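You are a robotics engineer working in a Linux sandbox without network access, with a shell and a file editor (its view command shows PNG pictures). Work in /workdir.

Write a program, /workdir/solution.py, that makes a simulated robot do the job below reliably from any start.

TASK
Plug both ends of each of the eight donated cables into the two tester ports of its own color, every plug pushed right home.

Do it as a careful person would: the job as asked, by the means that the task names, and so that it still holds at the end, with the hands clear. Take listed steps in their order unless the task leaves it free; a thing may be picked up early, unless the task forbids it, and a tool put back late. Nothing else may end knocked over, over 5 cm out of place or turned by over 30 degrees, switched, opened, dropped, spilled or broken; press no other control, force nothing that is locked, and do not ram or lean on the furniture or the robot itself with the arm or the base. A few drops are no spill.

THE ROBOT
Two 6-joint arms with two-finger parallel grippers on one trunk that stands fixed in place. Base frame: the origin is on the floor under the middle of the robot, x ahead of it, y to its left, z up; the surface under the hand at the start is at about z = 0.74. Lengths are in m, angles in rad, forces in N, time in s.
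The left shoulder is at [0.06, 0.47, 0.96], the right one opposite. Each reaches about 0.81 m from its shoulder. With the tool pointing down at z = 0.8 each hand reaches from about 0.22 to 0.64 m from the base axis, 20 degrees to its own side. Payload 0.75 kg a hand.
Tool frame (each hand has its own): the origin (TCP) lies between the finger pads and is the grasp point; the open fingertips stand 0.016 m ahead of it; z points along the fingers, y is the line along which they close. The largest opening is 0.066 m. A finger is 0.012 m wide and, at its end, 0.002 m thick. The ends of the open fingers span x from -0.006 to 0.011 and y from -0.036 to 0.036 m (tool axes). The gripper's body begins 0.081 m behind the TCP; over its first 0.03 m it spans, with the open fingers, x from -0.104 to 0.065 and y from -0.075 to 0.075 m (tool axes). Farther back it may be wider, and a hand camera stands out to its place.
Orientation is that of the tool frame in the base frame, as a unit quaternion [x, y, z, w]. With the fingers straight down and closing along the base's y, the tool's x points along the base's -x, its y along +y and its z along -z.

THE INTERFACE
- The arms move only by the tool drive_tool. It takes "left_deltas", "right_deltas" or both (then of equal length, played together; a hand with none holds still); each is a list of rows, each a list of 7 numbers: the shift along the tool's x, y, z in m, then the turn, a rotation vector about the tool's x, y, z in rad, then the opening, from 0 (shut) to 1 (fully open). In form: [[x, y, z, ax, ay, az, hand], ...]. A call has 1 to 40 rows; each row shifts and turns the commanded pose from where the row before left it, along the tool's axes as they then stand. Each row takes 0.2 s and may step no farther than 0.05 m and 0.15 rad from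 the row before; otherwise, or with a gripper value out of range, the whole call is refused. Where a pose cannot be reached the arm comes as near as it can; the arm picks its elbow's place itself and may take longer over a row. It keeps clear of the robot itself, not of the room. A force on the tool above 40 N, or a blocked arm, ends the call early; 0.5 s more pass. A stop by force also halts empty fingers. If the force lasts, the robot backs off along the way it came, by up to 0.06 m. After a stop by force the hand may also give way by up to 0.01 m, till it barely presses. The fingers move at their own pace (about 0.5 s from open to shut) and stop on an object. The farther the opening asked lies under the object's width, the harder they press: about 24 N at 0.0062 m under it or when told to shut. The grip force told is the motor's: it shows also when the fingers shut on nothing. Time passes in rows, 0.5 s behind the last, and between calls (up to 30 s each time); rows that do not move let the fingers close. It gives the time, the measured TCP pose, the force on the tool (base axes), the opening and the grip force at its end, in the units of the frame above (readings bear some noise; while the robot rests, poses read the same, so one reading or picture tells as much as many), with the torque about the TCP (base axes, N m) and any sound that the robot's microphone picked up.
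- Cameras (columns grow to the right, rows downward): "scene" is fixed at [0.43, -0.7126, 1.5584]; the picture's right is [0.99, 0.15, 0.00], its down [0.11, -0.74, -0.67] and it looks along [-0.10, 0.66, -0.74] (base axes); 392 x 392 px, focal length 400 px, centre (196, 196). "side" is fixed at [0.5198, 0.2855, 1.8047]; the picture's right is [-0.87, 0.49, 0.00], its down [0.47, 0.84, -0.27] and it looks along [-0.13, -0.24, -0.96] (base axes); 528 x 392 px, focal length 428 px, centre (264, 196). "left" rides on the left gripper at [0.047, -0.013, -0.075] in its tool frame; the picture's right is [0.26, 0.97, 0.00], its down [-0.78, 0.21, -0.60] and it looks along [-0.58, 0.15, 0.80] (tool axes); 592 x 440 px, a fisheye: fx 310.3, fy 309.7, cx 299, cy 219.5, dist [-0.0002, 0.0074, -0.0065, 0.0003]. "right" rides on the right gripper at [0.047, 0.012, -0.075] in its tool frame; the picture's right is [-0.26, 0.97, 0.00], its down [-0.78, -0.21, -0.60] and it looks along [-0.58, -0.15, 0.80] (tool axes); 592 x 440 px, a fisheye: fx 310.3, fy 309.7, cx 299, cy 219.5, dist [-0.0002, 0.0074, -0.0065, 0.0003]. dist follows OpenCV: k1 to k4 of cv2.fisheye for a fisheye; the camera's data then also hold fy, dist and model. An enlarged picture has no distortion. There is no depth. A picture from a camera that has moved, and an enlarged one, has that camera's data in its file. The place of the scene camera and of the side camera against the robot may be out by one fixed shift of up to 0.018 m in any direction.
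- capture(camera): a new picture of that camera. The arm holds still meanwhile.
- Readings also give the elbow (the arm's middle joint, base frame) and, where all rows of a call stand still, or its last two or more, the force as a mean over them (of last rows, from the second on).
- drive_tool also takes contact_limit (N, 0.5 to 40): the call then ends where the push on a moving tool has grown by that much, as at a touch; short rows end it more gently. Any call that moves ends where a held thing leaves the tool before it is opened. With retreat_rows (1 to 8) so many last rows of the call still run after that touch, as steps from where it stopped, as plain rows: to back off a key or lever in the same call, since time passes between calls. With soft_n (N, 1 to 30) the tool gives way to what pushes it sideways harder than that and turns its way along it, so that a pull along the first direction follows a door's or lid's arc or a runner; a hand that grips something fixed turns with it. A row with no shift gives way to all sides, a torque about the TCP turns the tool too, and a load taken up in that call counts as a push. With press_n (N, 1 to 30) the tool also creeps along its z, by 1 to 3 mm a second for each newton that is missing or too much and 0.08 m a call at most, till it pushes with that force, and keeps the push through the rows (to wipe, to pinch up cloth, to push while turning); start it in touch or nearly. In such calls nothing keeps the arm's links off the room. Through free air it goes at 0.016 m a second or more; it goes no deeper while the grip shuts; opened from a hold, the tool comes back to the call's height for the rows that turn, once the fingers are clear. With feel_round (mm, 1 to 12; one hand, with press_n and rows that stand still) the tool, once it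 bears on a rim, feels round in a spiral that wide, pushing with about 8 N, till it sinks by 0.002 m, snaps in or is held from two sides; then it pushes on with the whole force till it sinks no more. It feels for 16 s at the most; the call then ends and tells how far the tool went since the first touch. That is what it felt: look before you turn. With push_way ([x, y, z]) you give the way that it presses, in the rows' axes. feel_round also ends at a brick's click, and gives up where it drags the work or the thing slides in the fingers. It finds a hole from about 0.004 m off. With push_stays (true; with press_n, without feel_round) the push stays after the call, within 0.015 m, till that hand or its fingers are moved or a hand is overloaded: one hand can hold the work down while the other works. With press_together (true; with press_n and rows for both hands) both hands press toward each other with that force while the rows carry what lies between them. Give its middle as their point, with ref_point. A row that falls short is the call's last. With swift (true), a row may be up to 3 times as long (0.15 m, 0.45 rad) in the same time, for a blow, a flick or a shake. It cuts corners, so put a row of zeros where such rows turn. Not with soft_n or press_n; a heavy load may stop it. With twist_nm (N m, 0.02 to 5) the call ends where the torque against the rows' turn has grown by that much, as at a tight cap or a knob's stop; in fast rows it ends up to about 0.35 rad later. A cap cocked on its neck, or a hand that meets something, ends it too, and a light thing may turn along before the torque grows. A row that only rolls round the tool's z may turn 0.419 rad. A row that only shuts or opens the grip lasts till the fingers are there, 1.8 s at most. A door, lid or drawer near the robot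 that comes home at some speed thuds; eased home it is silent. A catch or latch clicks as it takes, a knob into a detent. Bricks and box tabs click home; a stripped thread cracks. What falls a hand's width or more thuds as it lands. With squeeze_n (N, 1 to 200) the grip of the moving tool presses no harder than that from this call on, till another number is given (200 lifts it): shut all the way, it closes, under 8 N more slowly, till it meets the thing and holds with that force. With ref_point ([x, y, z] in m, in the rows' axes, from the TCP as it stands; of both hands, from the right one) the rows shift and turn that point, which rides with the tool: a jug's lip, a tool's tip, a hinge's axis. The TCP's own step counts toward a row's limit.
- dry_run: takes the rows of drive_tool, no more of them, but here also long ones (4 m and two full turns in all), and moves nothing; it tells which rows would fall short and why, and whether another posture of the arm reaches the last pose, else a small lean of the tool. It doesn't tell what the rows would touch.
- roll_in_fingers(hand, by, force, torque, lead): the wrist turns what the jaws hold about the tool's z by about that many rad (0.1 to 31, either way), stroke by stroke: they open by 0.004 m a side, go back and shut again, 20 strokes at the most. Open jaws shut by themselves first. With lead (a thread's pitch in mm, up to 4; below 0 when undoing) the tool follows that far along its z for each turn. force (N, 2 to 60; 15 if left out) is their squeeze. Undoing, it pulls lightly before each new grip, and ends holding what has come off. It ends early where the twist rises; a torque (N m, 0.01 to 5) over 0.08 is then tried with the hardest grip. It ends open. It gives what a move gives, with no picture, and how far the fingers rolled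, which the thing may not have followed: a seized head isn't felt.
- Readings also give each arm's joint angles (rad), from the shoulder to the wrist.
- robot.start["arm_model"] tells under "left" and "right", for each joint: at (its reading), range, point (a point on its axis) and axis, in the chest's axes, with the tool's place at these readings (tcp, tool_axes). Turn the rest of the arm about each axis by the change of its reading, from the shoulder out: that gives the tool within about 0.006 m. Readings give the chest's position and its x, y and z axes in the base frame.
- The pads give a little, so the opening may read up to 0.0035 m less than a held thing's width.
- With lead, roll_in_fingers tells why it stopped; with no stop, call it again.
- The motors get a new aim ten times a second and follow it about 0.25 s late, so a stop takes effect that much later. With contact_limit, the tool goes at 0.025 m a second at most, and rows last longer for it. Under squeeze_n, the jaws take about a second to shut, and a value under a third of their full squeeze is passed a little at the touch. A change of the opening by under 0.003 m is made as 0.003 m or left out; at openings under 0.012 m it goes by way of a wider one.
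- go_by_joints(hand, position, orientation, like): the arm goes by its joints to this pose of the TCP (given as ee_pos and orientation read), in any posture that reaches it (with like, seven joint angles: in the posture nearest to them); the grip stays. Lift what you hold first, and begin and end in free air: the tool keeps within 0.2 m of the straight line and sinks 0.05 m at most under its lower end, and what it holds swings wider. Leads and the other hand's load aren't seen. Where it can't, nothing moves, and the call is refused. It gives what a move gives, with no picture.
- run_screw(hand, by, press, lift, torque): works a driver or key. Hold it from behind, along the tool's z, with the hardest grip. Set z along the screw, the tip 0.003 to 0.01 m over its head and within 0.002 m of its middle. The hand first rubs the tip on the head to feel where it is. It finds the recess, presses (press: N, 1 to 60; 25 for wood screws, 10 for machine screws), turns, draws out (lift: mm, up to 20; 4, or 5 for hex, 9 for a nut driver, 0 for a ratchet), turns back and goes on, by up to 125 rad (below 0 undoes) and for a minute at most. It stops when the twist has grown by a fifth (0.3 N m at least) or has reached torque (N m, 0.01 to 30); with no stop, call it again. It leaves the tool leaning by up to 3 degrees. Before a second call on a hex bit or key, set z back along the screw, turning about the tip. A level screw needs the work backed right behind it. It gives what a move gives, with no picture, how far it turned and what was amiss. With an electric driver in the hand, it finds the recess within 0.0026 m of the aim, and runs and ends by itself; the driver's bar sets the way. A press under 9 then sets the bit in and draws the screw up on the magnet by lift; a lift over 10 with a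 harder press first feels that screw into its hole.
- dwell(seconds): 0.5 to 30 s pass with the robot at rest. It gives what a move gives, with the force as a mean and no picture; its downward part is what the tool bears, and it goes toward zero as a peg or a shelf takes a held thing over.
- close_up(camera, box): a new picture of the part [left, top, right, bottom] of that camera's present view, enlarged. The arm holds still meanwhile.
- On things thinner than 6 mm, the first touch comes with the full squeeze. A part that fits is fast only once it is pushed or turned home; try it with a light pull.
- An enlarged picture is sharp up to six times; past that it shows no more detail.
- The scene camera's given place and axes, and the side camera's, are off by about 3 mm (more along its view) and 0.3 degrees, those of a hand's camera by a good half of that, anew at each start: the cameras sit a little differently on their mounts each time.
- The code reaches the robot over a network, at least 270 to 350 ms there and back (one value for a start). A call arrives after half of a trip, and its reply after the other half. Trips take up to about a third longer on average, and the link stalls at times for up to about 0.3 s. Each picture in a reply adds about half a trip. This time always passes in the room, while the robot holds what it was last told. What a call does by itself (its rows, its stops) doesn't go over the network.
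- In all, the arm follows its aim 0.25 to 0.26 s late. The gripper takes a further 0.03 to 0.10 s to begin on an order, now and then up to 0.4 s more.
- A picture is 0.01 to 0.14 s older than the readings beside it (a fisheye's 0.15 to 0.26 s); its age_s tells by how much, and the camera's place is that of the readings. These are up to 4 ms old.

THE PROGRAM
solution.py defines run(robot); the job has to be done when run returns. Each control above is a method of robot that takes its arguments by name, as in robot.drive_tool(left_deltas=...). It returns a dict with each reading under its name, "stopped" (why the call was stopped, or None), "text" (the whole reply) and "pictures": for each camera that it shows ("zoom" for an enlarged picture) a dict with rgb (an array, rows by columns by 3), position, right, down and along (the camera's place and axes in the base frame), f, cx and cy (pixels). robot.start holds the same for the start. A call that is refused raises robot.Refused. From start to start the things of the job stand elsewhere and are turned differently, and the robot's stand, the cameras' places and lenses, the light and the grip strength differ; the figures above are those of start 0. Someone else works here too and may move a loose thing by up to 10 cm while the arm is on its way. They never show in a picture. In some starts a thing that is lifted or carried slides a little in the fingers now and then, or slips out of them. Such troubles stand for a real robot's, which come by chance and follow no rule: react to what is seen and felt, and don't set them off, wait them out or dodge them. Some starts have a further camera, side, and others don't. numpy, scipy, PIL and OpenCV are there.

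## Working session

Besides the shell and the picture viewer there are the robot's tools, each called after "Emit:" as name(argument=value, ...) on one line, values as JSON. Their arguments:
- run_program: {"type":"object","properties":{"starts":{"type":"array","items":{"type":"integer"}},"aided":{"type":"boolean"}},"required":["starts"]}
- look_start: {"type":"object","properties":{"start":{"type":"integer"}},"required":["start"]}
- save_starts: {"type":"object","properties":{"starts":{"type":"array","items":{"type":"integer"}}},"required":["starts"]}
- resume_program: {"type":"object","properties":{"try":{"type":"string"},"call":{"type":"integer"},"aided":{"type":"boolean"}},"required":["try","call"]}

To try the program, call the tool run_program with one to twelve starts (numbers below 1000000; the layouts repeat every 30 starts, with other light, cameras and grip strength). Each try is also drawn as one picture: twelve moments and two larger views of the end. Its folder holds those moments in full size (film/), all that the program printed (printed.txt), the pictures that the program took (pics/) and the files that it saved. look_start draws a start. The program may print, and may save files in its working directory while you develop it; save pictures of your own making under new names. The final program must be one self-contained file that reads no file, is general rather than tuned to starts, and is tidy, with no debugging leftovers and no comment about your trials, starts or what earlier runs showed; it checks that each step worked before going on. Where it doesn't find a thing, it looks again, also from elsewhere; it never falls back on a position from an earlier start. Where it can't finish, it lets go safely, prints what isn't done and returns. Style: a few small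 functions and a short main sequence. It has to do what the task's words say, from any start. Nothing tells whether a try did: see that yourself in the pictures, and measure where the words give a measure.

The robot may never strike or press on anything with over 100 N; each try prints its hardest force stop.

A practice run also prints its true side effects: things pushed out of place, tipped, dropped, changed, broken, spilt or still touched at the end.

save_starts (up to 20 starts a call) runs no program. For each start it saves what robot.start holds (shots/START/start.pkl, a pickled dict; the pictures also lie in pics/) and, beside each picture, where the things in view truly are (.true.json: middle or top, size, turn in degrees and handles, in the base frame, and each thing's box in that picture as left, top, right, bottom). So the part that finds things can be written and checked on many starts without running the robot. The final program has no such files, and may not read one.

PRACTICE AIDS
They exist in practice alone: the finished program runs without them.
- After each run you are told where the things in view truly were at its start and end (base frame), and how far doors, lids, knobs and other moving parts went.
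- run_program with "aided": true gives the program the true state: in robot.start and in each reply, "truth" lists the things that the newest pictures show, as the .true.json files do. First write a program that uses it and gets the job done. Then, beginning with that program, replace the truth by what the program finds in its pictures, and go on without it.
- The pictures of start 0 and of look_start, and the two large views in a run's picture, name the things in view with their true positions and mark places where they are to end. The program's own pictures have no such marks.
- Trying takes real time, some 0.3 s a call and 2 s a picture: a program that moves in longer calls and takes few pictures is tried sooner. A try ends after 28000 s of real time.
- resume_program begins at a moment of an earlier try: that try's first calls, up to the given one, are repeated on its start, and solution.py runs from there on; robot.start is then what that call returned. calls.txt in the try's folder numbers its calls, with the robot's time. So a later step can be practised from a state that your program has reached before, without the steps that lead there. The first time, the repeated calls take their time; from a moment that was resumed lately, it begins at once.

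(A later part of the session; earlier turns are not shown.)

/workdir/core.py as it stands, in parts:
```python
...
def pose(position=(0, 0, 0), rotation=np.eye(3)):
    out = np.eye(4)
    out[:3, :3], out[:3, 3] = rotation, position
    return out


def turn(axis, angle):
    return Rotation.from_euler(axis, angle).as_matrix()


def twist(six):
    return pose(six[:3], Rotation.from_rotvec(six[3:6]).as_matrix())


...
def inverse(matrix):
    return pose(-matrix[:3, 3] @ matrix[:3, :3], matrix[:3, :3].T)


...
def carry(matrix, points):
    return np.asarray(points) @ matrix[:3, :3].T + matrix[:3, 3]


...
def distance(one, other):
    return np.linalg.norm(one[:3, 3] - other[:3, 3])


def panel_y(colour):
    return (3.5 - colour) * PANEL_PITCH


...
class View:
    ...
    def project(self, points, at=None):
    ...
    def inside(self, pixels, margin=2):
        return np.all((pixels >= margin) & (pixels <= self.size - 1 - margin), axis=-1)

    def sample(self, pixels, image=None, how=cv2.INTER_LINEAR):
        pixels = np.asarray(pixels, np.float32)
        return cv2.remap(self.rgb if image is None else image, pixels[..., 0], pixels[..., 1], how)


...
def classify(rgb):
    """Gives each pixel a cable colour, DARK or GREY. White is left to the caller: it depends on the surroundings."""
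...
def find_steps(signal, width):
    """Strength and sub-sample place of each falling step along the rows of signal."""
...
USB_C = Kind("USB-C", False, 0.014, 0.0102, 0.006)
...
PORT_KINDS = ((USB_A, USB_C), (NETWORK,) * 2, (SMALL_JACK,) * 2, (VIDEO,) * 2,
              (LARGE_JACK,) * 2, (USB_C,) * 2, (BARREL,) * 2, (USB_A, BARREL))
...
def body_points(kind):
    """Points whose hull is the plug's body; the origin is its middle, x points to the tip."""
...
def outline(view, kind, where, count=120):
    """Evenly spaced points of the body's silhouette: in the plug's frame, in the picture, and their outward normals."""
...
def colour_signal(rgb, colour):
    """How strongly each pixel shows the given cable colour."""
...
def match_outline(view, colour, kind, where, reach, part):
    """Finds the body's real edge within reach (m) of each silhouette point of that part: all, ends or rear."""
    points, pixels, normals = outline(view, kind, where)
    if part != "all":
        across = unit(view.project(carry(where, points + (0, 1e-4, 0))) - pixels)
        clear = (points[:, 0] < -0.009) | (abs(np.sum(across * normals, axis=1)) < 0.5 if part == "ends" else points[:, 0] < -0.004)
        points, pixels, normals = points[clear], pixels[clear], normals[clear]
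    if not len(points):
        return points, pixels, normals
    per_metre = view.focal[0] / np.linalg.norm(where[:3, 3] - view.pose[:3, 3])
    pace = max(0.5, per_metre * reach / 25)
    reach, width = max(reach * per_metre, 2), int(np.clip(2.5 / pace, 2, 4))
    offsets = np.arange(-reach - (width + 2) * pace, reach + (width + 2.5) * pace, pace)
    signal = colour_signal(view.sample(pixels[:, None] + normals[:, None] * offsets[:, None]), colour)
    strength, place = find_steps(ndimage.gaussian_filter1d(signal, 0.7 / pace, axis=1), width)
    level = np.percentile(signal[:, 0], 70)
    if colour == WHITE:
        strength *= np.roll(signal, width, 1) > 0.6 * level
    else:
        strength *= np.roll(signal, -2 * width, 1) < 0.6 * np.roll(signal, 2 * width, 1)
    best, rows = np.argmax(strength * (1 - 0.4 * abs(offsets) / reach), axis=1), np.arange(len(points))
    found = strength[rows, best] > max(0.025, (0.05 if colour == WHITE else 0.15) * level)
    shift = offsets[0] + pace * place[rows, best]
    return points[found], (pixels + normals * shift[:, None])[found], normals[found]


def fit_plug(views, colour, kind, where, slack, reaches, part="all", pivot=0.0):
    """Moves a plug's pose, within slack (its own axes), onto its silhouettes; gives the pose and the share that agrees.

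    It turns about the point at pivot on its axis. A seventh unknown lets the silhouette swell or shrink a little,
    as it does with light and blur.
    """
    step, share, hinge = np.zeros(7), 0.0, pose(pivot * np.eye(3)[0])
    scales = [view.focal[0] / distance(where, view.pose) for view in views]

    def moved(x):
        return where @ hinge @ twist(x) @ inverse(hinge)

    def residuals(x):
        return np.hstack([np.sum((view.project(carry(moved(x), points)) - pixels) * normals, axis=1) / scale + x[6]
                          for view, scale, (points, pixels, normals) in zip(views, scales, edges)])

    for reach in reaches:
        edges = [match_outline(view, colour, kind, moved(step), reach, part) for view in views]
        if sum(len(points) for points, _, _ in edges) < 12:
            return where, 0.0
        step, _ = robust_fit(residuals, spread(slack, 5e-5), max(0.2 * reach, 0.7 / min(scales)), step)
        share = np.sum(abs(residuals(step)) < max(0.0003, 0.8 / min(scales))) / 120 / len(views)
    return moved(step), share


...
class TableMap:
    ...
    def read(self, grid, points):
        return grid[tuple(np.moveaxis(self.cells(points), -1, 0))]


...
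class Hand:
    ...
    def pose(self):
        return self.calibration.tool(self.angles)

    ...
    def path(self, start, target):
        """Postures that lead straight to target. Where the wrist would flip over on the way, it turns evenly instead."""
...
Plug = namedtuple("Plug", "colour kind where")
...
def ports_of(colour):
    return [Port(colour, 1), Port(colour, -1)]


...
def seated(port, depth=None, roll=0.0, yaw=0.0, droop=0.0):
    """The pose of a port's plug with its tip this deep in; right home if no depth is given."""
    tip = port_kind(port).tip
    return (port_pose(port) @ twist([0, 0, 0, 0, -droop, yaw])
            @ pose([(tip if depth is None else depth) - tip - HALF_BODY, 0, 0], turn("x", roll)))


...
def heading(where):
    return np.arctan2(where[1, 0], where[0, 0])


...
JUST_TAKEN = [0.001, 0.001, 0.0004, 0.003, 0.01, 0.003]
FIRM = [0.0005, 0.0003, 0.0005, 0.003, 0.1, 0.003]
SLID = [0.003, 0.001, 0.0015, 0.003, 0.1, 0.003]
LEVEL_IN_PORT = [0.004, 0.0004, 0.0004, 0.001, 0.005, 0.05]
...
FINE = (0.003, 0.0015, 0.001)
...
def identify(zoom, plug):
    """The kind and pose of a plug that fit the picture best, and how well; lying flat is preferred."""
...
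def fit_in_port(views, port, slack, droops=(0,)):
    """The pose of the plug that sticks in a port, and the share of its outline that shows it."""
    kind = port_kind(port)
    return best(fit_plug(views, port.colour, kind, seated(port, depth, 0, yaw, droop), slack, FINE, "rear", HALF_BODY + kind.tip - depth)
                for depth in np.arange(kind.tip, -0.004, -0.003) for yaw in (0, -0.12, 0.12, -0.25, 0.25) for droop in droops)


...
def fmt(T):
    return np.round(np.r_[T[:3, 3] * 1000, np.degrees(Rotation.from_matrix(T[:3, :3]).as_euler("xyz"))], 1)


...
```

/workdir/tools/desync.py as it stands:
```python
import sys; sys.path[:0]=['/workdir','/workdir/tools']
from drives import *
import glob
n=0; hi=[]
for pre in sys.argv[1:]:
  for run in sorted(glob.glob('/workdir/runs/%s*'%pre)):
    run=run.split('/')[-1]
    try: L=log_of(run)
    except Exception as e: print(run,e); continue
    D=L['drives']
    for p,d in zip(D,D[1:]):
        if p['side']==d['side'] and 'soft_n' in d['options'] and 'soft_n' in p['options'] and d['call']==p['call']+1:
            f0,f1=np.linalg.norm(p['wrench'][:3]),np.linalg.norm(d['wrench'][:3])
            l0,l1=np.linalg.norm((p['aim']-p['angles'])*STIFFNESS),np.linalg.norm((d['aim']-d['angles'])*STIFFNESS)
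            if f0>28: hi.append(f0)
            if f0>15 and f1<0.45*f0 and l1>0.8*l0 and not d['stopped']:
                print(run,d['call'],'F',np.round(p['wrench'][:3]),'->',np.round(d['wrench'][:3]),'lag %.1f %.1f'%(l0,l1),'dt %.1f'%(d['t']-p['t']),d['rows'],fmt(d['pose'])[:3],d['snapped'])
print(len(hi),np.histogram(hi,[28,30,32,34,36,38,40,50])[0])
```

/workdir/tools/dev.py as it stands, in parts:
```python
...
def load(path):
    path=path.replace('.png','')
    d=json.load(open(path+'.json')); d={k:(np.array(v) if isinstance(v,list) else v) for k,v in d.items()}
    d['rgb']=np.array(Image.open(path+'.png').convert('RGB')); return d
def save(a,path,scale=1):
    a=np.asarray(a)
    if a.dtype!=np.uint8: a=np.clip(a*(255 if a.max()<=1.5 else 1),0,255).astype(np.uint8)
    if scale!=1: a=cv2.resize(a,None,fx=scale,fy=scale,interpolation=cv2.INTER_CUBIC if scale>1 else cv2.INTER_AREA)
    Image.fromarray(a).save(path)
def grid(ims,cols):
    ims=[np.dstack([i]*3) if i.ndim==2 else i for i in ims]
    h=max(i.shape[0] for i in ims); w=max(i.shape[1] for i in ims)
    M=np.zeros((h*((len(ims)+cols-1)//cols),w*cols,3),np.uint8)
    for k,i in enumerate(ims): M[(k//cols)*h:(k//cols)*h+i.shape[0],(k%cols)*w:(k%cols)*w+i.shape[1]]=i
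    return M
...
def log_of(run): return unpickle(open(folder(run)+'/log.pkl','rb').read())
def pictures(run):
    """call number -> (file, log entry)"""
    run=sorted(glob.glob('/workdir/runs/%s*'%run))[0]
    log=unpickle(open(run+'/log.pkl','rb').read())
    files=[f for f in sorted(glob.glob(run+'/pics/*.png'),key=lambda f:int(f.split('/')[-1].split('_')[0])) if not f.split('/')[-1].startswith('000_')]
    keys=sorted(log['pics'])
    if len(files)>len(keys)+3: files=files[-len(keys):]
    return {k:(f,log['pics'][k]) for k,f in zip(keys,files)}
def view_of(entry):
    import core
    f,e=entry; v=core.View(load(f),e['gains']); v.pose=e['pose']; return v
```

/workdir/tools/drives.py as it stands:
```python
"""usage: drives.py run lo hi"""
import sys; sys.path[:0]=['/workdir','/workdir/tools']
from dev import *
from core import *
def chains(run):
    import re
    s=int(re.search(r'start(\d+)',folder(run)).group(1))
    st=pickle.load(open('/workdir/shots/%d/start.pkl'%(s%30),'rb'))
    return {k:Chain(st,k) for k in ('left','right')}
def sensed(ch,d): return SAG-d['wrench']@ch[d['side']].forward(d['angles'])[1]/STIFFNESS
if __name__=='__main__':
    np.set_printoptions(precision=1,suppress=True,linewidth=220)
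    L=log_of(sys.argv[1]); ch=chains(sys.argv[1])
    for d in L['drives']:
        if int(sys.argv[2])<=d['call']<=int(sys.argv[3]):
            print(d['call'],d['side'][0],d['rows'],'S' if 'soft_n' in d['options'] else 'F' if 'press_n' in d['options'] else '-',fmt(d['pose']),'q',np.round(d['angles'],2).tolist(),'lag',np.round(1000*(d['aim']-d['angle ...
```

```bash
cd /workdir && python3 tools/desync.py 027 030 031 | tail -1; cat > tools/whites.py <<'EOF'
import sys; sys.path[:0]=['/workdir','/workdir/tools']
from dev import *
import core, glob
out=[]
for pre in sys.argv[1:]:
  for run in sorted(glob.glob('/workdir/runs/%s*'%pre)):
    run=run.split('/')[-1]
    try: P=pictures(run)
    except Exception as e: print(run,e); continue
    keys=list(P)
    for i,n in enumerate(keys):
        f,e=P[n]
        if e['kind']=='look_at' and e['args'][1]==0.036 and 'draw' in e:
            kind,where,_=e['draw'][0]
            v=view_of((f,e)); px=v.project(where[:3,3])
            if not v.inside(px): continue
            lab=core.classify(v.rgb)[int(px[1])-3:int(px[1])+4,int(px[0])-3:int(px[0])+4]
            c=np.bincount(lab.ravel()).argmax(); c=5 if c>=8 else c
            if kind not in core.PORT_KINDS[c]: continue
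            nxt=P[keys[i+1]][1] if i+1<len(keys) else None
            out.append(dict(run=run,call=n,f=f,e=e,colour=int(c),kind=kind,where=where,point=e['args'][0]))
pickle.dump(out,open('/tmp/inspects.pkl','wb'))
print(len(out),np.bincount([o['colour'] for o in out]))
EOF
python3 tools/whites.py 027 030 031; nproc
```

```text
431 [171 121  70  43  22   3   1]
1219 [ 71 192 117  92 247 217 142 141]
2
```

```bash
cd /workdir && cat > /tmp/t1.py <<'EOF'
import sys; sys.path[:0]=['/workdir','/workdir/tools']
from dev import *
import core
from core import *
np.set_printoptions(precision=2,suppress=True,linewidth=200)
I=[o for o in pickle.load(open('/tmp/inspects.pkl','rb')) if o['colour']==5]
low=[carry(o['where'],body_points(o['kind']))[:,2].min()*1000 for o in I]
print(np.histogram(low,[-20,-6,-4,-2,-1,-0.2,0.2,1,2,4,8,30]))
J=[o for o in pickle.load(open('/tmp/inspects.pkl','rb')) if o['colour']!=5]
low=[carry(o['where'],body_points(o['kind']))[:,2].min()*1000 for o in J]
print(np.histogram(low,[-20,-6,-4,-2,-1,-0.2,0.2,1,2,4,8,30]))
# crops
rng=np.random.default_rng(0); ims=[]
sel=[o for o in I if carry(o['where'],body_points(o['kind']))[:,2].min()<-0.002]
for o in [sel[i] for i in rng.choice(len(sel),12,replace=False)]:
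    v=view_of((o['f'],o['e'])); im=(np.clip(v.rgb/np.percentile(v.rgb,99.8),0,1)*255).astype(np.uint8); im=np.ascontiguousarray(im)
    for p in outline(v,o['kind'],o['where'],40)[1]: cv2.circle(im,(int(p[0]),int(p[1])),1,(0,255,255),-1)
    cv2.putText(im,'%s %d'%(o['run'][:3]+o['run'][9:],o['call']),(3,15),0,0.5,(255,0,0),1)
    ims.append(cv2.resize(im,(400,400)))
print(v.rgb.shape)
save(grid(ims,4),'v/a.png')
EOF
python3 /tmp/t1.py
```

```text
(array([ 52,   8,   7,   0,   6, 113,   7,  21,   1,   1,   1]), array([-20. ,  -6. ,  -4. ,  -2. ,  -1. ,  -0.2,   0.2,   1. ,   2. ,   4. ,   8. ,  30. ]))
(array([  5,   1,   1,   4,   8, 966,   3,   2,   7,   4,   1]), array([-20. ,  -6. ,  -4. ,  -2. ,  -1. ,  -0.2,   0.2,   1. ,   2. ,   4. ,   8. ,  30. ]))
(592, 592, 3)
```

View /workdir/v/a.png

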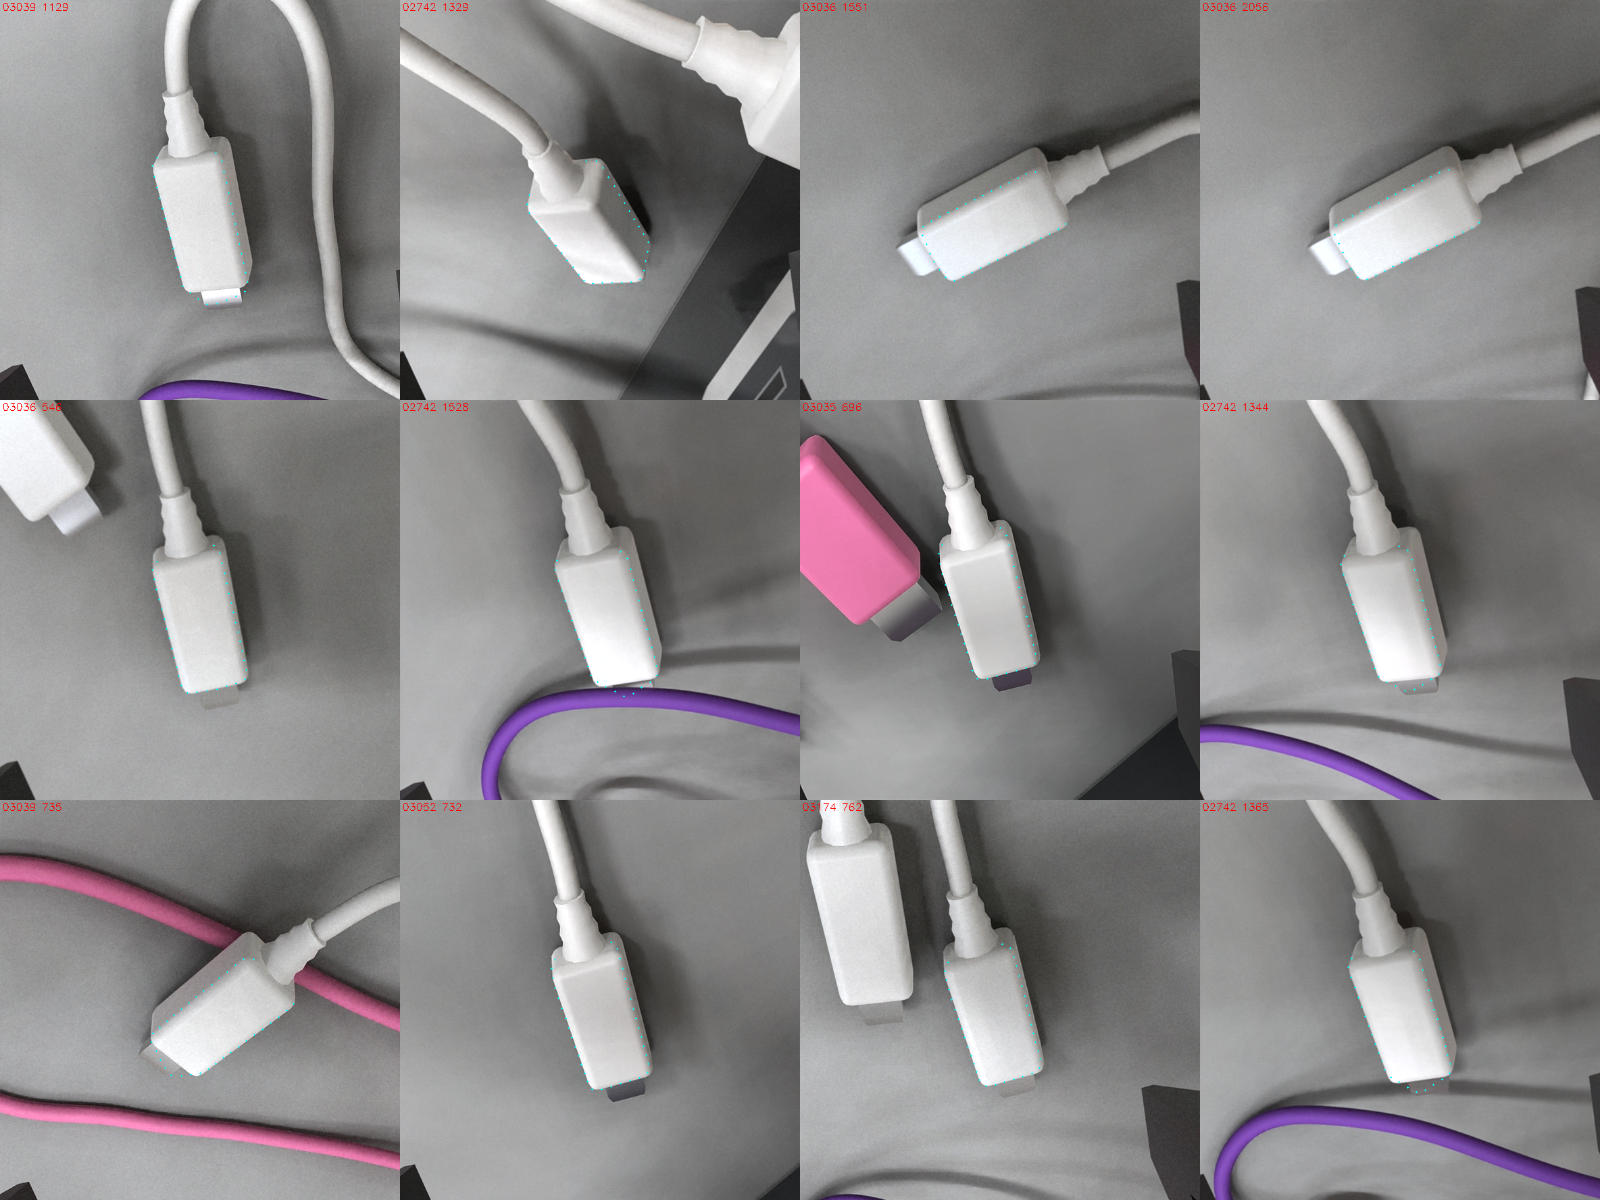

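```bash
cd /workdir && cat > /tmp/t2.py <<'EOF'
import sys; sys.path[:0]=['/workdir','/workdir/tools']
from dev import *
import core, io, contextlib
from core import *
np.set_printoptions(precision=2,suppress=True,linewidth=200)
I=[o for o in pickle.load(open('/tmp/inspects.pkl','rb')) if o['colour']==5]
# drop repeats
K=[]
for o in I:
    if not any(k['run']==o['run'] and np.linalg.norm(k['point']-o['point'])<0.004 for k in K): K.append(o)
V=[view_of((o['f'],o['e'])) for o in K]
CFG={}
def match_outline(view, colour, kind, where, reach, part):
    points, pixels, normals = outline(view, kind, where)
    if not len(points):
        return points, pixels, normals
    per_metre = view.focal[0] / np.linalg.norm(where[:3, 3] - view.pose[:3, 3])
    pace = max(0.5, per_metre * reach / CFG.get('div',25))
    reach, width = max(reach * per_metre, 2), int(np.clip(2.5 / pace, 2, 4))
    offsets = np.arange(-reach - (width + 2) * pace, reach + (width + 2.5) * pace, pace)
    signal = colour_signal(view.sample(pixels[:, None] + normals[:, None] * offsets[:, None]), colour)
    strength, place = find_steps(ndimage.gaussian_filter1d(signal, 0.7 / pace, axis=1), width)
    level = np.percentile(signal[:, 0], 70)
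    strength *= np.roll(signal, width, 1) > CFG.get('lev',0.6) * level
    if CFG.get('rel'): strength=strength*(level/np.maximum(signal,0.3*level))**CFG['rel']
    if CFG.get('clip'): strength=np.minimum(strength,CFG['clip']*level)
    best, rows = np.argmax(strength * (1 - 0.4 * abs(offsets) / reach), axis=1), np.arange(len(points))
    found = strength[rows, best] > max(0.025, 0.05 * level)
    shift = offsets[0] + pace * place[rows, best]
    return points[found], (pixels + normals * shift[:, None])[found], normals[found]
core.match_outline=match_outline
if __name__=='__main__':
  print(len(K))
  for cfg in ({},dict(lev=.4),dict(lev=.4,rel=1),dict(lev=.4,rel=2),dict(lev=.4,clip=.1),dict(lev=.4,rel=1,clip=.12),dict(lev=.3,rel=1,clip=.2)):
    CFG.clear(); CFG.update(cfg); low=[];sh=[]
    for o,v in zip(K,V):
        with contextlib.redirect_stdout(io.StringIO()):
            p,s=identify(v,Plug(5,USB_C,pose(o['point'],turn('z',heading(o['where'])))))
        low.append(carry(p.where,body_points(USB_C))[:,2].min()*1000); sh.append(s)
    low=np.array(low)
    print(cfg,'below',np.sum(low<-1.5),'flat',np.sum(abs(low)<.05),'above',np.sum(low>1.5),'share',np.percentile(sh,[5,25,50,75]),flush=True)
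EOF
time python3 /tmp/t2.py
```

```text
161
{} below 48 flat 82 above 4 share [0.52 0.68 0.78 0.9 ]
{'lev': 0.4} below 5 flat 113 above 3 share [0.62 0.85 0.91 0.94]
{'lev': 0.4, 'rel': 1} below 7 flat 112 above 3 share [0.62 0.85 0.91 0.94]
{'lev': 0.4, 'rel': 2} below 6 flat 113 above 4 share [0.62 0.85 0.91 0.94]
{'lev': 0.4, 'clip': 0.1} below 4 flat 116 above 2 share [0.59 0.83 0.91 0.94]
{'lev': 0.4, 'rel': 1, 'clip': 0.12} below 17 flat 105 above 1 share [0.61 0.78 0.89 0.94]
{'lev': 0.3, 'rel': 1, 'clip': 0.2} below 3 flat 112 above 4 share [0.66 0.85 0.93 0.94]
real	1m29.528s
user	1m25.787s
sys	0m0.764s
```

```bash
cd /workdir && cat > /tmp/t3.py <<'EOF'
exec(open('/tmp/t2.py').read().split("if __name__")[0])
for cfg in (dict(lev=.3),dict(lev=.2),dict(lev=0),dict(lev=.3,clip=.2),dict(lev=.3,rel=1),dict(lev=.3,rel=.5,clip=.25)):
    CFG.clear(); CFG.update(cfg); low=[];sh=[];res=[]
    for o,v in zip(K,V):
        with contextlib.redirect_stdout(io.StringIO()):
            p,s=identify(v,Plug(5,USB_C,pose(o['point'],turn('z',heading(o['where'])))))
        low.append(carry(p.where,body_points(USB_C))[:,2].min()*1000); sh.append(s); res.append(p)
    low=np.array(low)
    print(cfg,'below',np.sum(low<-1.5),'flat',np.sum(abs(low)<.05),'above',np.sum(low>1.5),'share',np.percentile(sh,[5,10,25,50,75]),flush=True)
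    if cfg==dict(lev=.3):
        ims=[]
        for i in np.argsort(sh)[:24]:
            v,o,p=V[i],K[i],res[i]
            im=np.ascontiguousarray((np.clip(v.rgb/np.percentile(v.rgb,99.8),0,1)*255).astype(np.uint8))
            for q in outline(v,USB_C,p.where,50)[1]: cv2.circle(im,(int(q[0]),int(q[1])),2,(0,160,255),-1)
            im=cv2.resize(im,(300,300),interpolation=cv2.INTER_AREA)
            cv2.putText(im,'%s %d %.2f low%.0f r%d'%(o['run'][:3]+o['run'][9:],o['call'],sh[i],low[i],fmt(p.where)[3]),(3,15),0,0.5,(255,0,0),1); ims.append(im)
        save(grid(ims,6),'v/a.png')
EOF
time python3 /tmp/t3.py
```

```text
{'lev': 0.3} below 5 flat 112 above 5 share [0.68 0.77 0.86 0.93 0.94]
{'lev': 0.2} below 5 flat 112 above 5 share [0.68 0.77 0.86 0.93 0.94]
{'lev': 0} below 5 flat 112 above 5 share [0.68 0.77 0.86 0.93 0.94]
{'lev': 0.3, 'clip': 0.2} below 5 flat 112 above 5 share [0.66 0.77 0.86 0.93 0.94]
{'lev': 0.3, 'rel': 1} below 6 flat 111 above 4 share [0.66 0.76 0.86 0.93 0.94]
{'lev': 0.3, 'rel': 0.5, 'clip': 0.25} below 5 flat 113 above 4 share [0.68 0.78 0.86 0.93 0.94]
real	1m6.749s
user	1m5.644s
sys	0m0.373s
```

View /workdir/v/a.png

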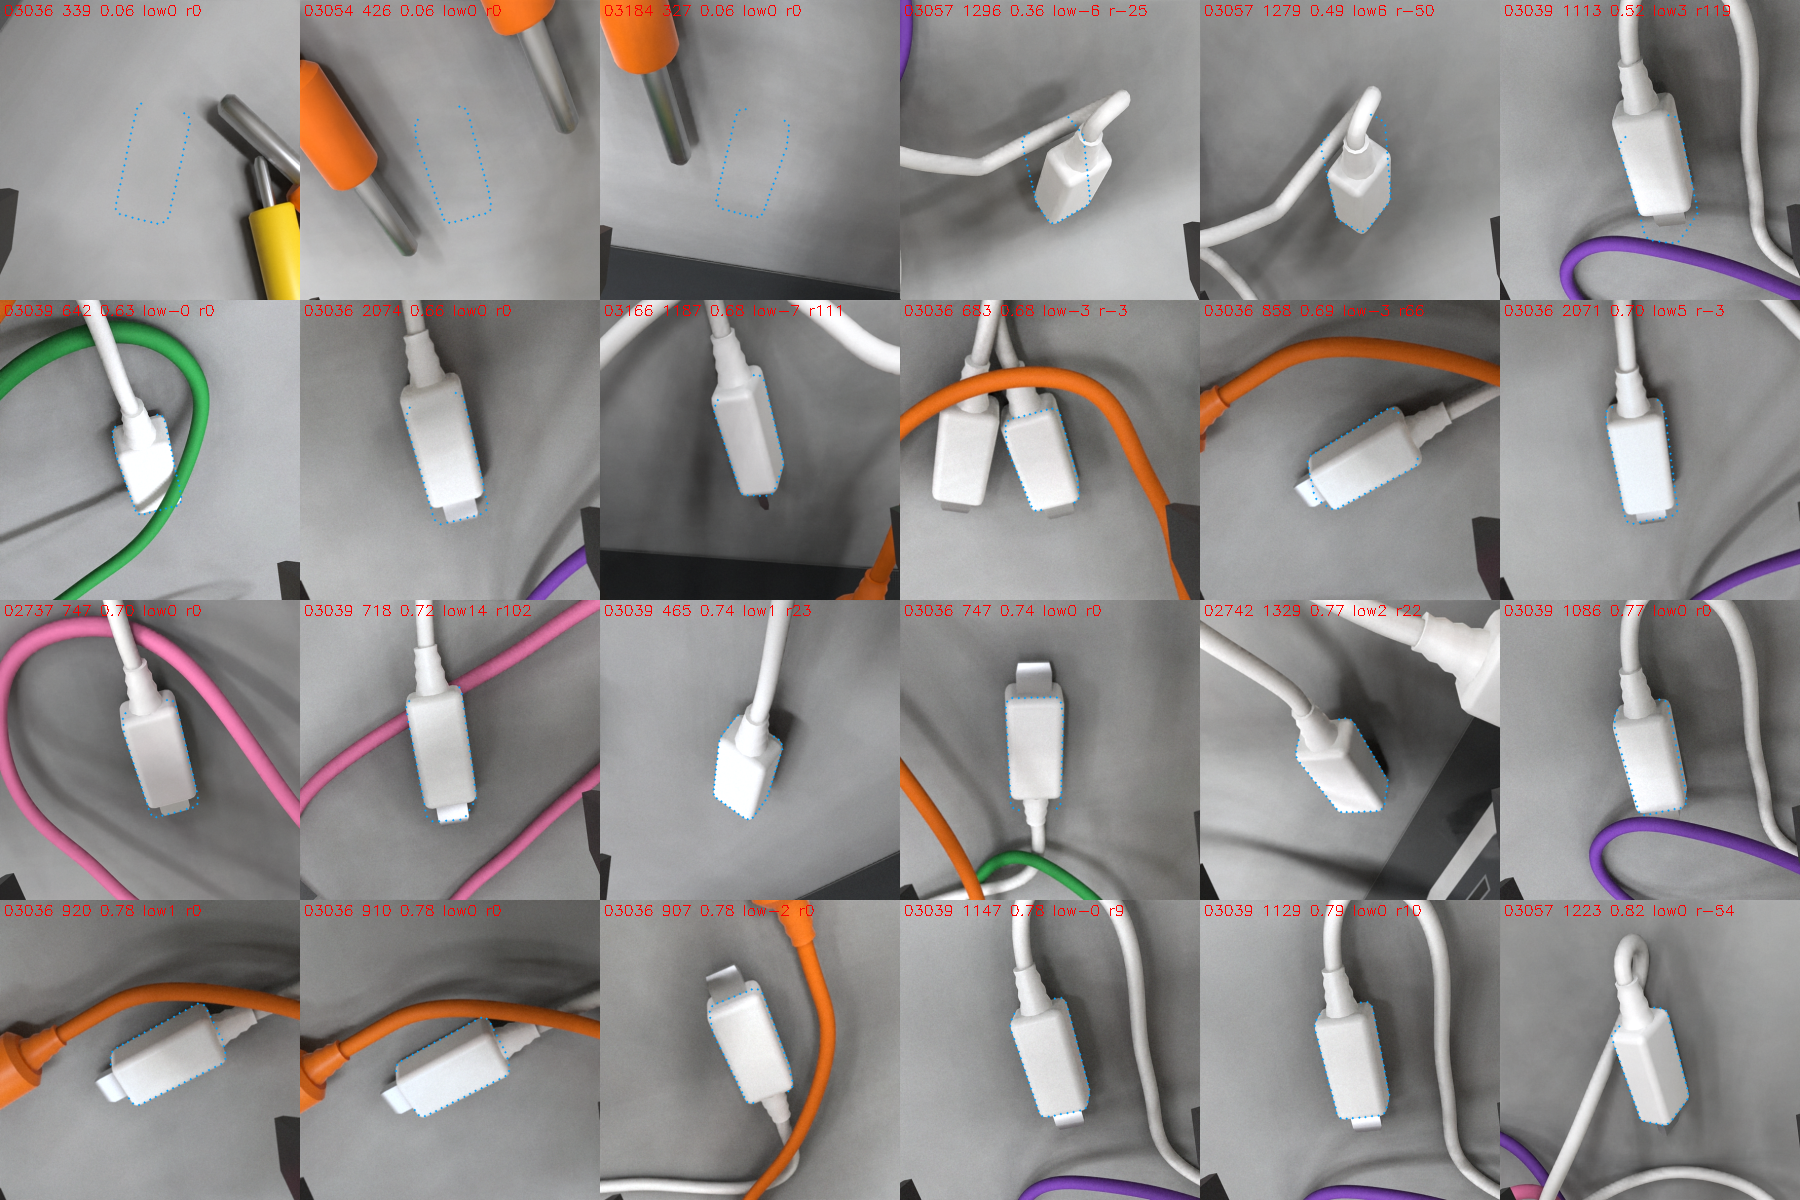

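```bash
cd /workdir && cat > /tmp/t4.py <<'EOF'
import sys; sys.path[:0]=['/workdir','/workdir/tools']
from dev import *
import core, io, contextlib, glob
from core import *
np.set_printoptions(precision=2,suppress=True,linewidth=200)
src=open('/workdir/core.py').read()
a=src.index('def match_outline('); b=src.index('def fit_plug(')
CFG={'lev':0.6}
core.CFG=CFG
exec(src[a:b].replace("> 0.6 * level","> CFG['lev'] * level"),core.__dict__)
H=[];Pp=[]
for pre in ('027','030','031'):
  for run in sorted(glob.glob('/workdir/runs/%s*'%pre)):
    run=run.split('/')[-1]; P=pictures(run); L=log_of(run); D={d['call']:d for d in L['drives']}
    for n,(f,e) in P.items():
        if e['kind']=='look_at' and e['args'][1]==0.03 and 'draw' in e:
            d=[D[k] for k in range(n+1,n+4) if k in D]
            prev=[D[k] for k in range(n-3,n) if k in D][-1]
            if prev['plug'] is not None and prev['plug'].colour==5:
                H.append((run,n,f,e,prev['rows']==3))
        if e['kind']=='look_at' and e['args'][1]==0.05 and abs(e['args'][0][1]-panel_y(5))<0.001: Pp.append((run,n,f,e))
print(len(H),len(Pp))
pickle.dump((H,Pp),open('/tmp/wh.pkl','wb'))
R={}
for lev in (0.6,0.3,0):
    CFG['lev']=lev; out=[]
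    for run,n,f,e,first in H:
        v=view_of((f,e)); expected=e['draw'][1][1]
        fit=lambda s,sl: fit_plug([v],5,USB_C,s,sl,FINE,'ends')
        where,share=fit(expected,JUST_TAKEN if first else FIRM)
        if share<0.25 or distance(where,expected)>0.002:
            where, share = best([(where, share + 0.02)] + [fit(expected @ twist([x, 0, 0, 0, pitch, 0]), SLID) for x in (0, -0.004, 0.004, -0.008, 0.008) for pitch in (0, -0.25, 0.25)])
        out.append((share,where,first))
    R[lev]=out
    for first in (True,False):
        s=np.array([o[0] for o in out if o[2]==first]); print(lev,first,len(s),np.percentile(s,[2,10,25,50,75]),flush=True)
pickle.dump(R,open('/tmp/wr.pkl','wb'))
d=np.array([fmt(inverse(a[1])@b[1]) for a,b in zip(R[0.6],R[0.3])]); print(np.percentile(d,[5,25,50,75,95],axis=0))
EOF
time python3 /tmp/t4.py
```

```text
88 156Traceback (most recent call last):
  File "/tmp/t4.py", line 36, in <module>
    s=np.array([o[0] for o in out if o[2]==first]); print(lev,first,len(s),np.percentile(s,[2,10,25,50,75]),flush=True)
                                                                           ~~~~~~~~~~~~~^^^^^^^^^^^^^^^^^^^
    return _quantile_unchecked(
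        a, q, axis, out, overwrite_input, method, keepdims, weights)
    return _ureduce(a,
                    func=_quantile_ureduce_func,
    ...<5 lines>...
                    overwrite_input=overwrite_input,
                    method=method)
    r = func(a, **kwargs)
    result = _quantile(arr,
                       quantiles=q,
    ...<2 lines>...
                       out=out,
                       weights=wgt)
    slices_having_nans = np.isnan(arr[-1, ...])
                                  ~~~^^^^^^^^^
IndexError: index -1 is out of bounds for axis 0 with size 0

real	0m6.740s
user	0m5.842s
sys	0m0.330s
```

```bash
cd /workdir && sed -i "s/if prev\['plug'\] is not None and prev\['plug'\].colour==5:/if d and d[0]['plug'] is not None and d[0]['plug'].colour==5:/; s/H.append((run,n,f,e,prev\['rows'\]==3))/H.append((run,n,f,e,prev['plug'] is None))/" /tmp/t4.py && time python3 /tmp/t4.py
```

```text
168 156
0.6 True 80 [0.18 0.21 0.26 0.31 0.37]
0.6 False 88 [0.22 0.26 0.29 0.35 0.38]
0.3 True 80 [0.26 0.3  0.35 0.37 0.39]
0.3 False 88 [0.25 0.29 0.35 0.37 0.38]
0 True 80 [0.26 0.32 0.35 0.37 0.39]
0 False 88 [0.25 0.29 0.35 0.37 0.38]
[[-5.   -1.03 -0.3   0.   -5.68  0.  ]
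 [-0.1   0.    0.    0.   -0.1   0.  ]
 [ 0.    0.    0.    0.    0.   -0.  ]
 [ 0.    0.    0.    0.    0.    0.  ]
 [ 0.17  0.96  3.72  0.    4.06 -0.  ]]
real	0m28.567s
user	0m25.768s
sys	0m0.761s
```

```bash
cd /workdir && cat > /tmp/t5.py <<'EOF'
import sys; sys.path[:0]=['/workdir','/workdir/tools']
from dev import *
import core
from core import *
np.set_printoptions(precision=2,suppress=True,linewidth=200)
H,Pp=pickle.load(open('/tmp/wh.pkl','rb')); R=pickle.load(open('/tmp/wr.pkl','rb'))
d=[distance(a[1],b[1]) for a,b in zip(R[0.6],R[0])]
ims=[]
sel=list(np.argsort(d)[::-1][:18])+list(np.argsort([o[0] for o in R[0]])[:6])
for i in sel:
    run,n,f,e,first=H[i]; v=view_of((f,e))
    im=np.ascontiguousarray((np.clip(v.rgb/np.percentile(v.rgb,99.8),0,1)*255).astype(np.uint8))
    for w,c in ((R[0.6][i][1],(255,0,255)),(R[0][i][1],(0,200,255))):
        for q in outline(v,USB_C,w,50)[1]: cv2.circle(im,(int(q[0]),int(q[1])),2,c,-1)
    im=cv2.resize(im,(300,300),interpolation=cv2.INTER_AREA)
    cv2.putText(im,'%s %d %d %.2f %.2f'%(run[:3]+run[9:],n,first,R[0.6][i][0],R[0][i][0]),(3,15),0,0.5,(255,0,0),1); ims.append(im)
save(grid(ims,6),'v/a.png')
src=open('/workdir/core.py').read()
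a=src.index('def match_outline('); b=src.index('def fit_plug(')
CFG={'lev':0.6}; core.CFG=CFG
exec(src[a:b].replace("> 0.6 * level","> CFG['lev'] * level"),core.__dict__)
out={}
for lev in (0.6,0):
    CFG['lev']=lev; rows=[]
    for run,n,f,e in Pp[::2]:
        v=view_of((f,e))
        for port in ports_of(5):
            w,s=fit_in_port([v],port,LEVEL_IN_PORT); rows.append((s,*fmt(inverse(seated(port))@w)[[0,5]]))
    out[lev]=np.array(rows)
A,B=out[0.6],out[0]
print('empty',np.sum(A[:,0]<.14),np.percentile(A[A[:,0]<.14,0],[50,90,100]),np.percentile(B[A[:,0]<.14,0],[50,90,100]))
m=A[:,0]>=.14
for X in (A,B): print(m.sum(),np.percentile(X[m],[0,5,25,50,75,95,100],axis=0).T)
EOF
time python3 /tmp/t5.py
```

```text
empty 56 [0. 0. 0.] [0. 0. 0.]
100 [[  0.18   0.21   0.28   0.3    0.3    0.33   0.36]
 [ -3.6   -1.61  -0.83  -0.5    0.1    0.6    2.8 ]
 [-19.   -10.7   -1.73  -1.    -0.6    2.1    9.3 ]]
100 [[  0.17   0.28   0.3    0.31   0.32   0.35   0.37]
 [ -7.3   -3.2   -0.9   -0.55   0.     0.5    0.9 ]
 [-19.   -11.1   -1.42  -0.9   -0.6    2.1    9.3 ]]
real	0m35.128s
user	0m31.163s
sys	0m0.188s
```

View /workdir/v/a.png

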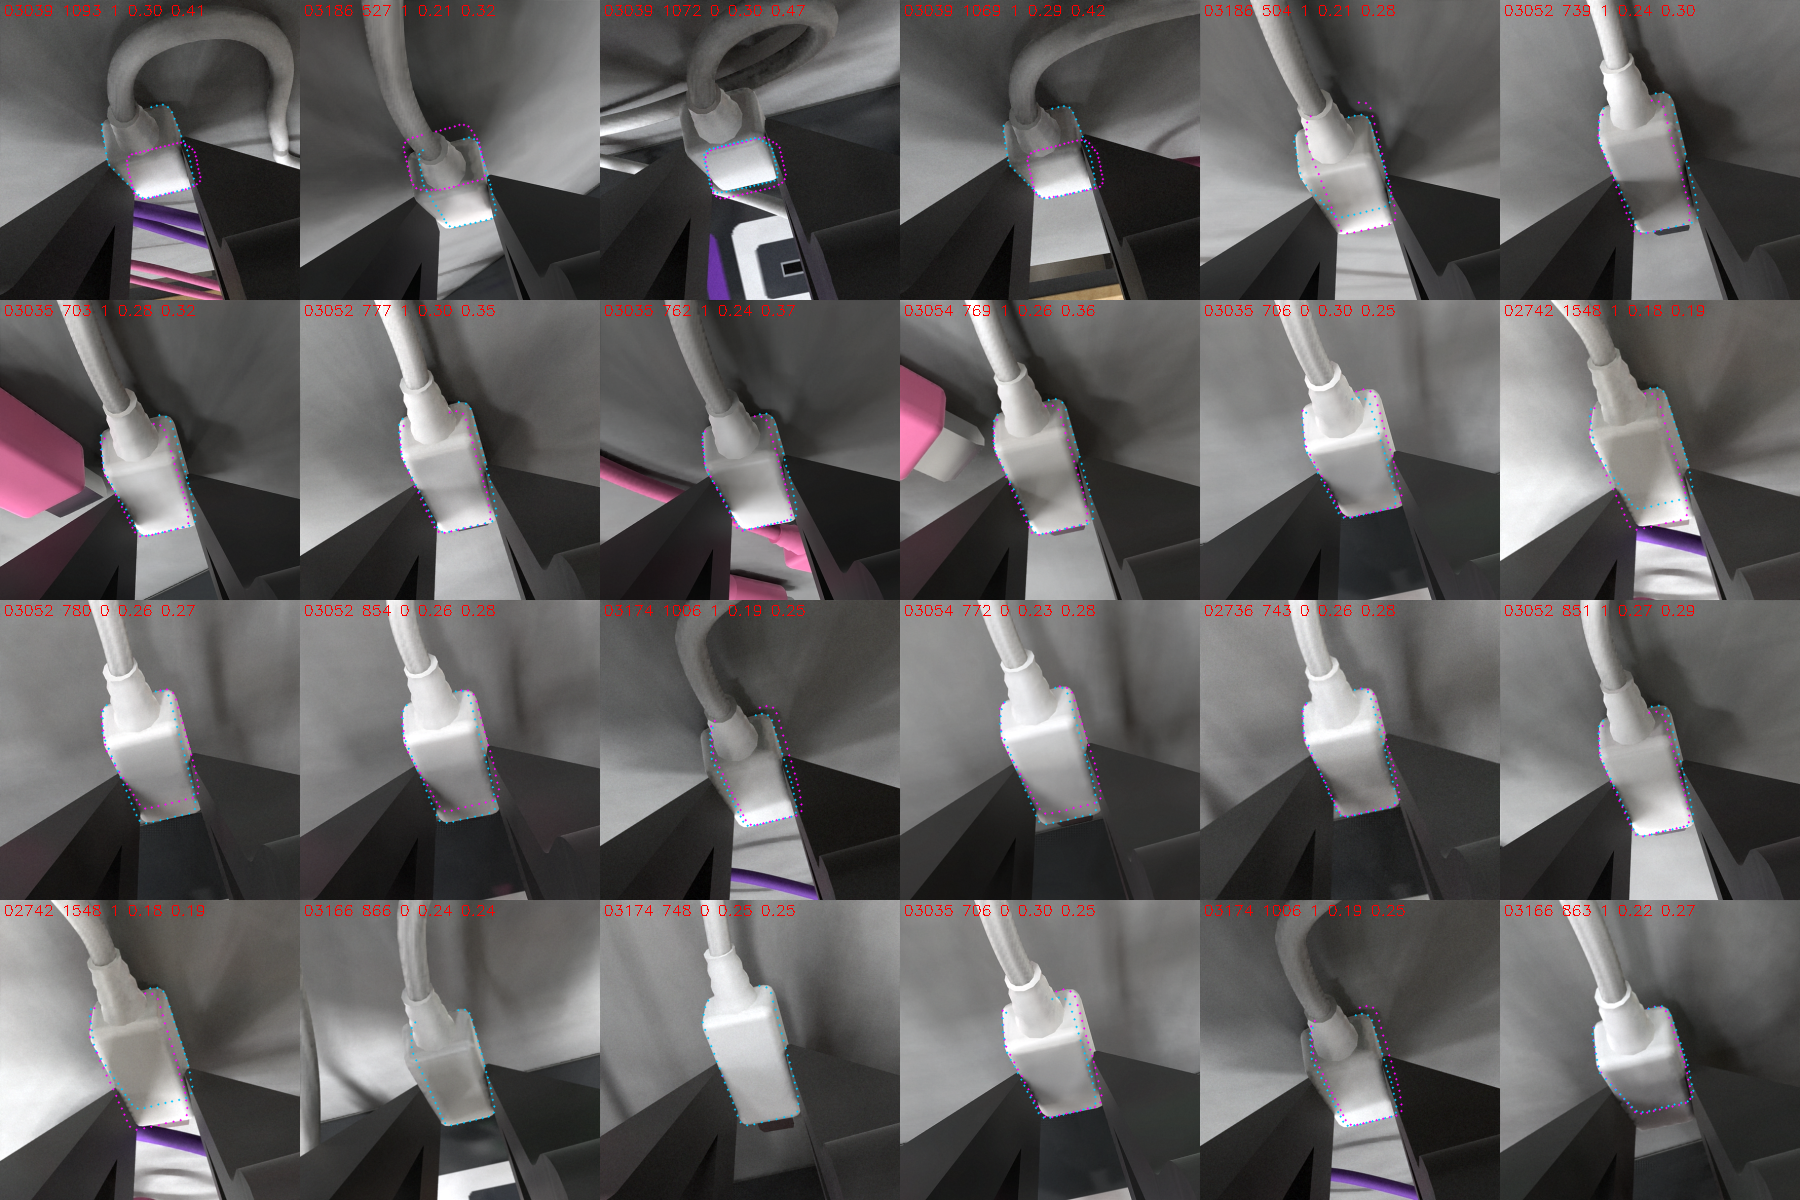

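```bash
cd /workdir && cat > /tmp/t6.py <<'EOF'
import sys; sys.path[:0]=['/workdir','/workdir/tools']
from dev import *
import core
from core import *
np.set_printoptions(precision=2,suppress=True,linewidth=200)
H,Pp=pickle.load(open('/tmp/wh.pkl','rb'))
src=open('/workdir/core.py').read()
a=src.index('def match_outline('); b=src.index('def fit_plug(')
CFG={'lev':0.6}; core.CFG=CFG
exec(src[a:b].replace("> 0.6 * level","> CFG['lev'] * level"),core.__dict__)
ims=[]
for run,n,f,e in Pp:
    v=view_of((f,e))
    for port in ports_of(5):
        r=[]
        for lev in (0.6,0):
            CFG['lev']=lev; r.append(fit_in_port([v],port,LEVEL_IN_PORT))
        x=[fmt(inverse(seated(port))@w)[0] for w,s in r]
        if r[0][1]>.1 and (abs(x[0]-x[1])>0.9 or min(x)<-1.7):
            im=np.ascontiguousarray((np.clip(v.rgb/np.percentile(v.rgb,99.8),0,1)*255).astype(np.uint8))
            for (w,s),c in zip(r,((255,0,255),(0,200,255))):
                for q in outline(v,USB_C,w,40)[1]: cv2.circle(im,(int(q[0]),int(q[1])),1,c,-1)
            c=np.clip(v.project(seated(port)[:3,3]).astype(int),130,460); im=np.ascontiguousarray(im[c[1]-130:c[1]+130,c[0]-130:c[0]+130])
            cv2.putText(im,'%s %d'%(run[:3]+run[9:],n),(3,15),0,0.5,(255,0,0),1)
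            cv2.putText(im,'%.1f %.2f | %.1f %.2f'%(x[0],r[0][1],x[1],r[1][1]),(3,250),0,0.5,(255,0,0),1); ims.append(im)
print(len(ims)); save(grid(ims[:28],7),'v/a.png')
EOF
time python3 /tmp/t6.py
```

```text
21
real	0m54.087s
user	0m51.915s
sys	0m0.287s
```

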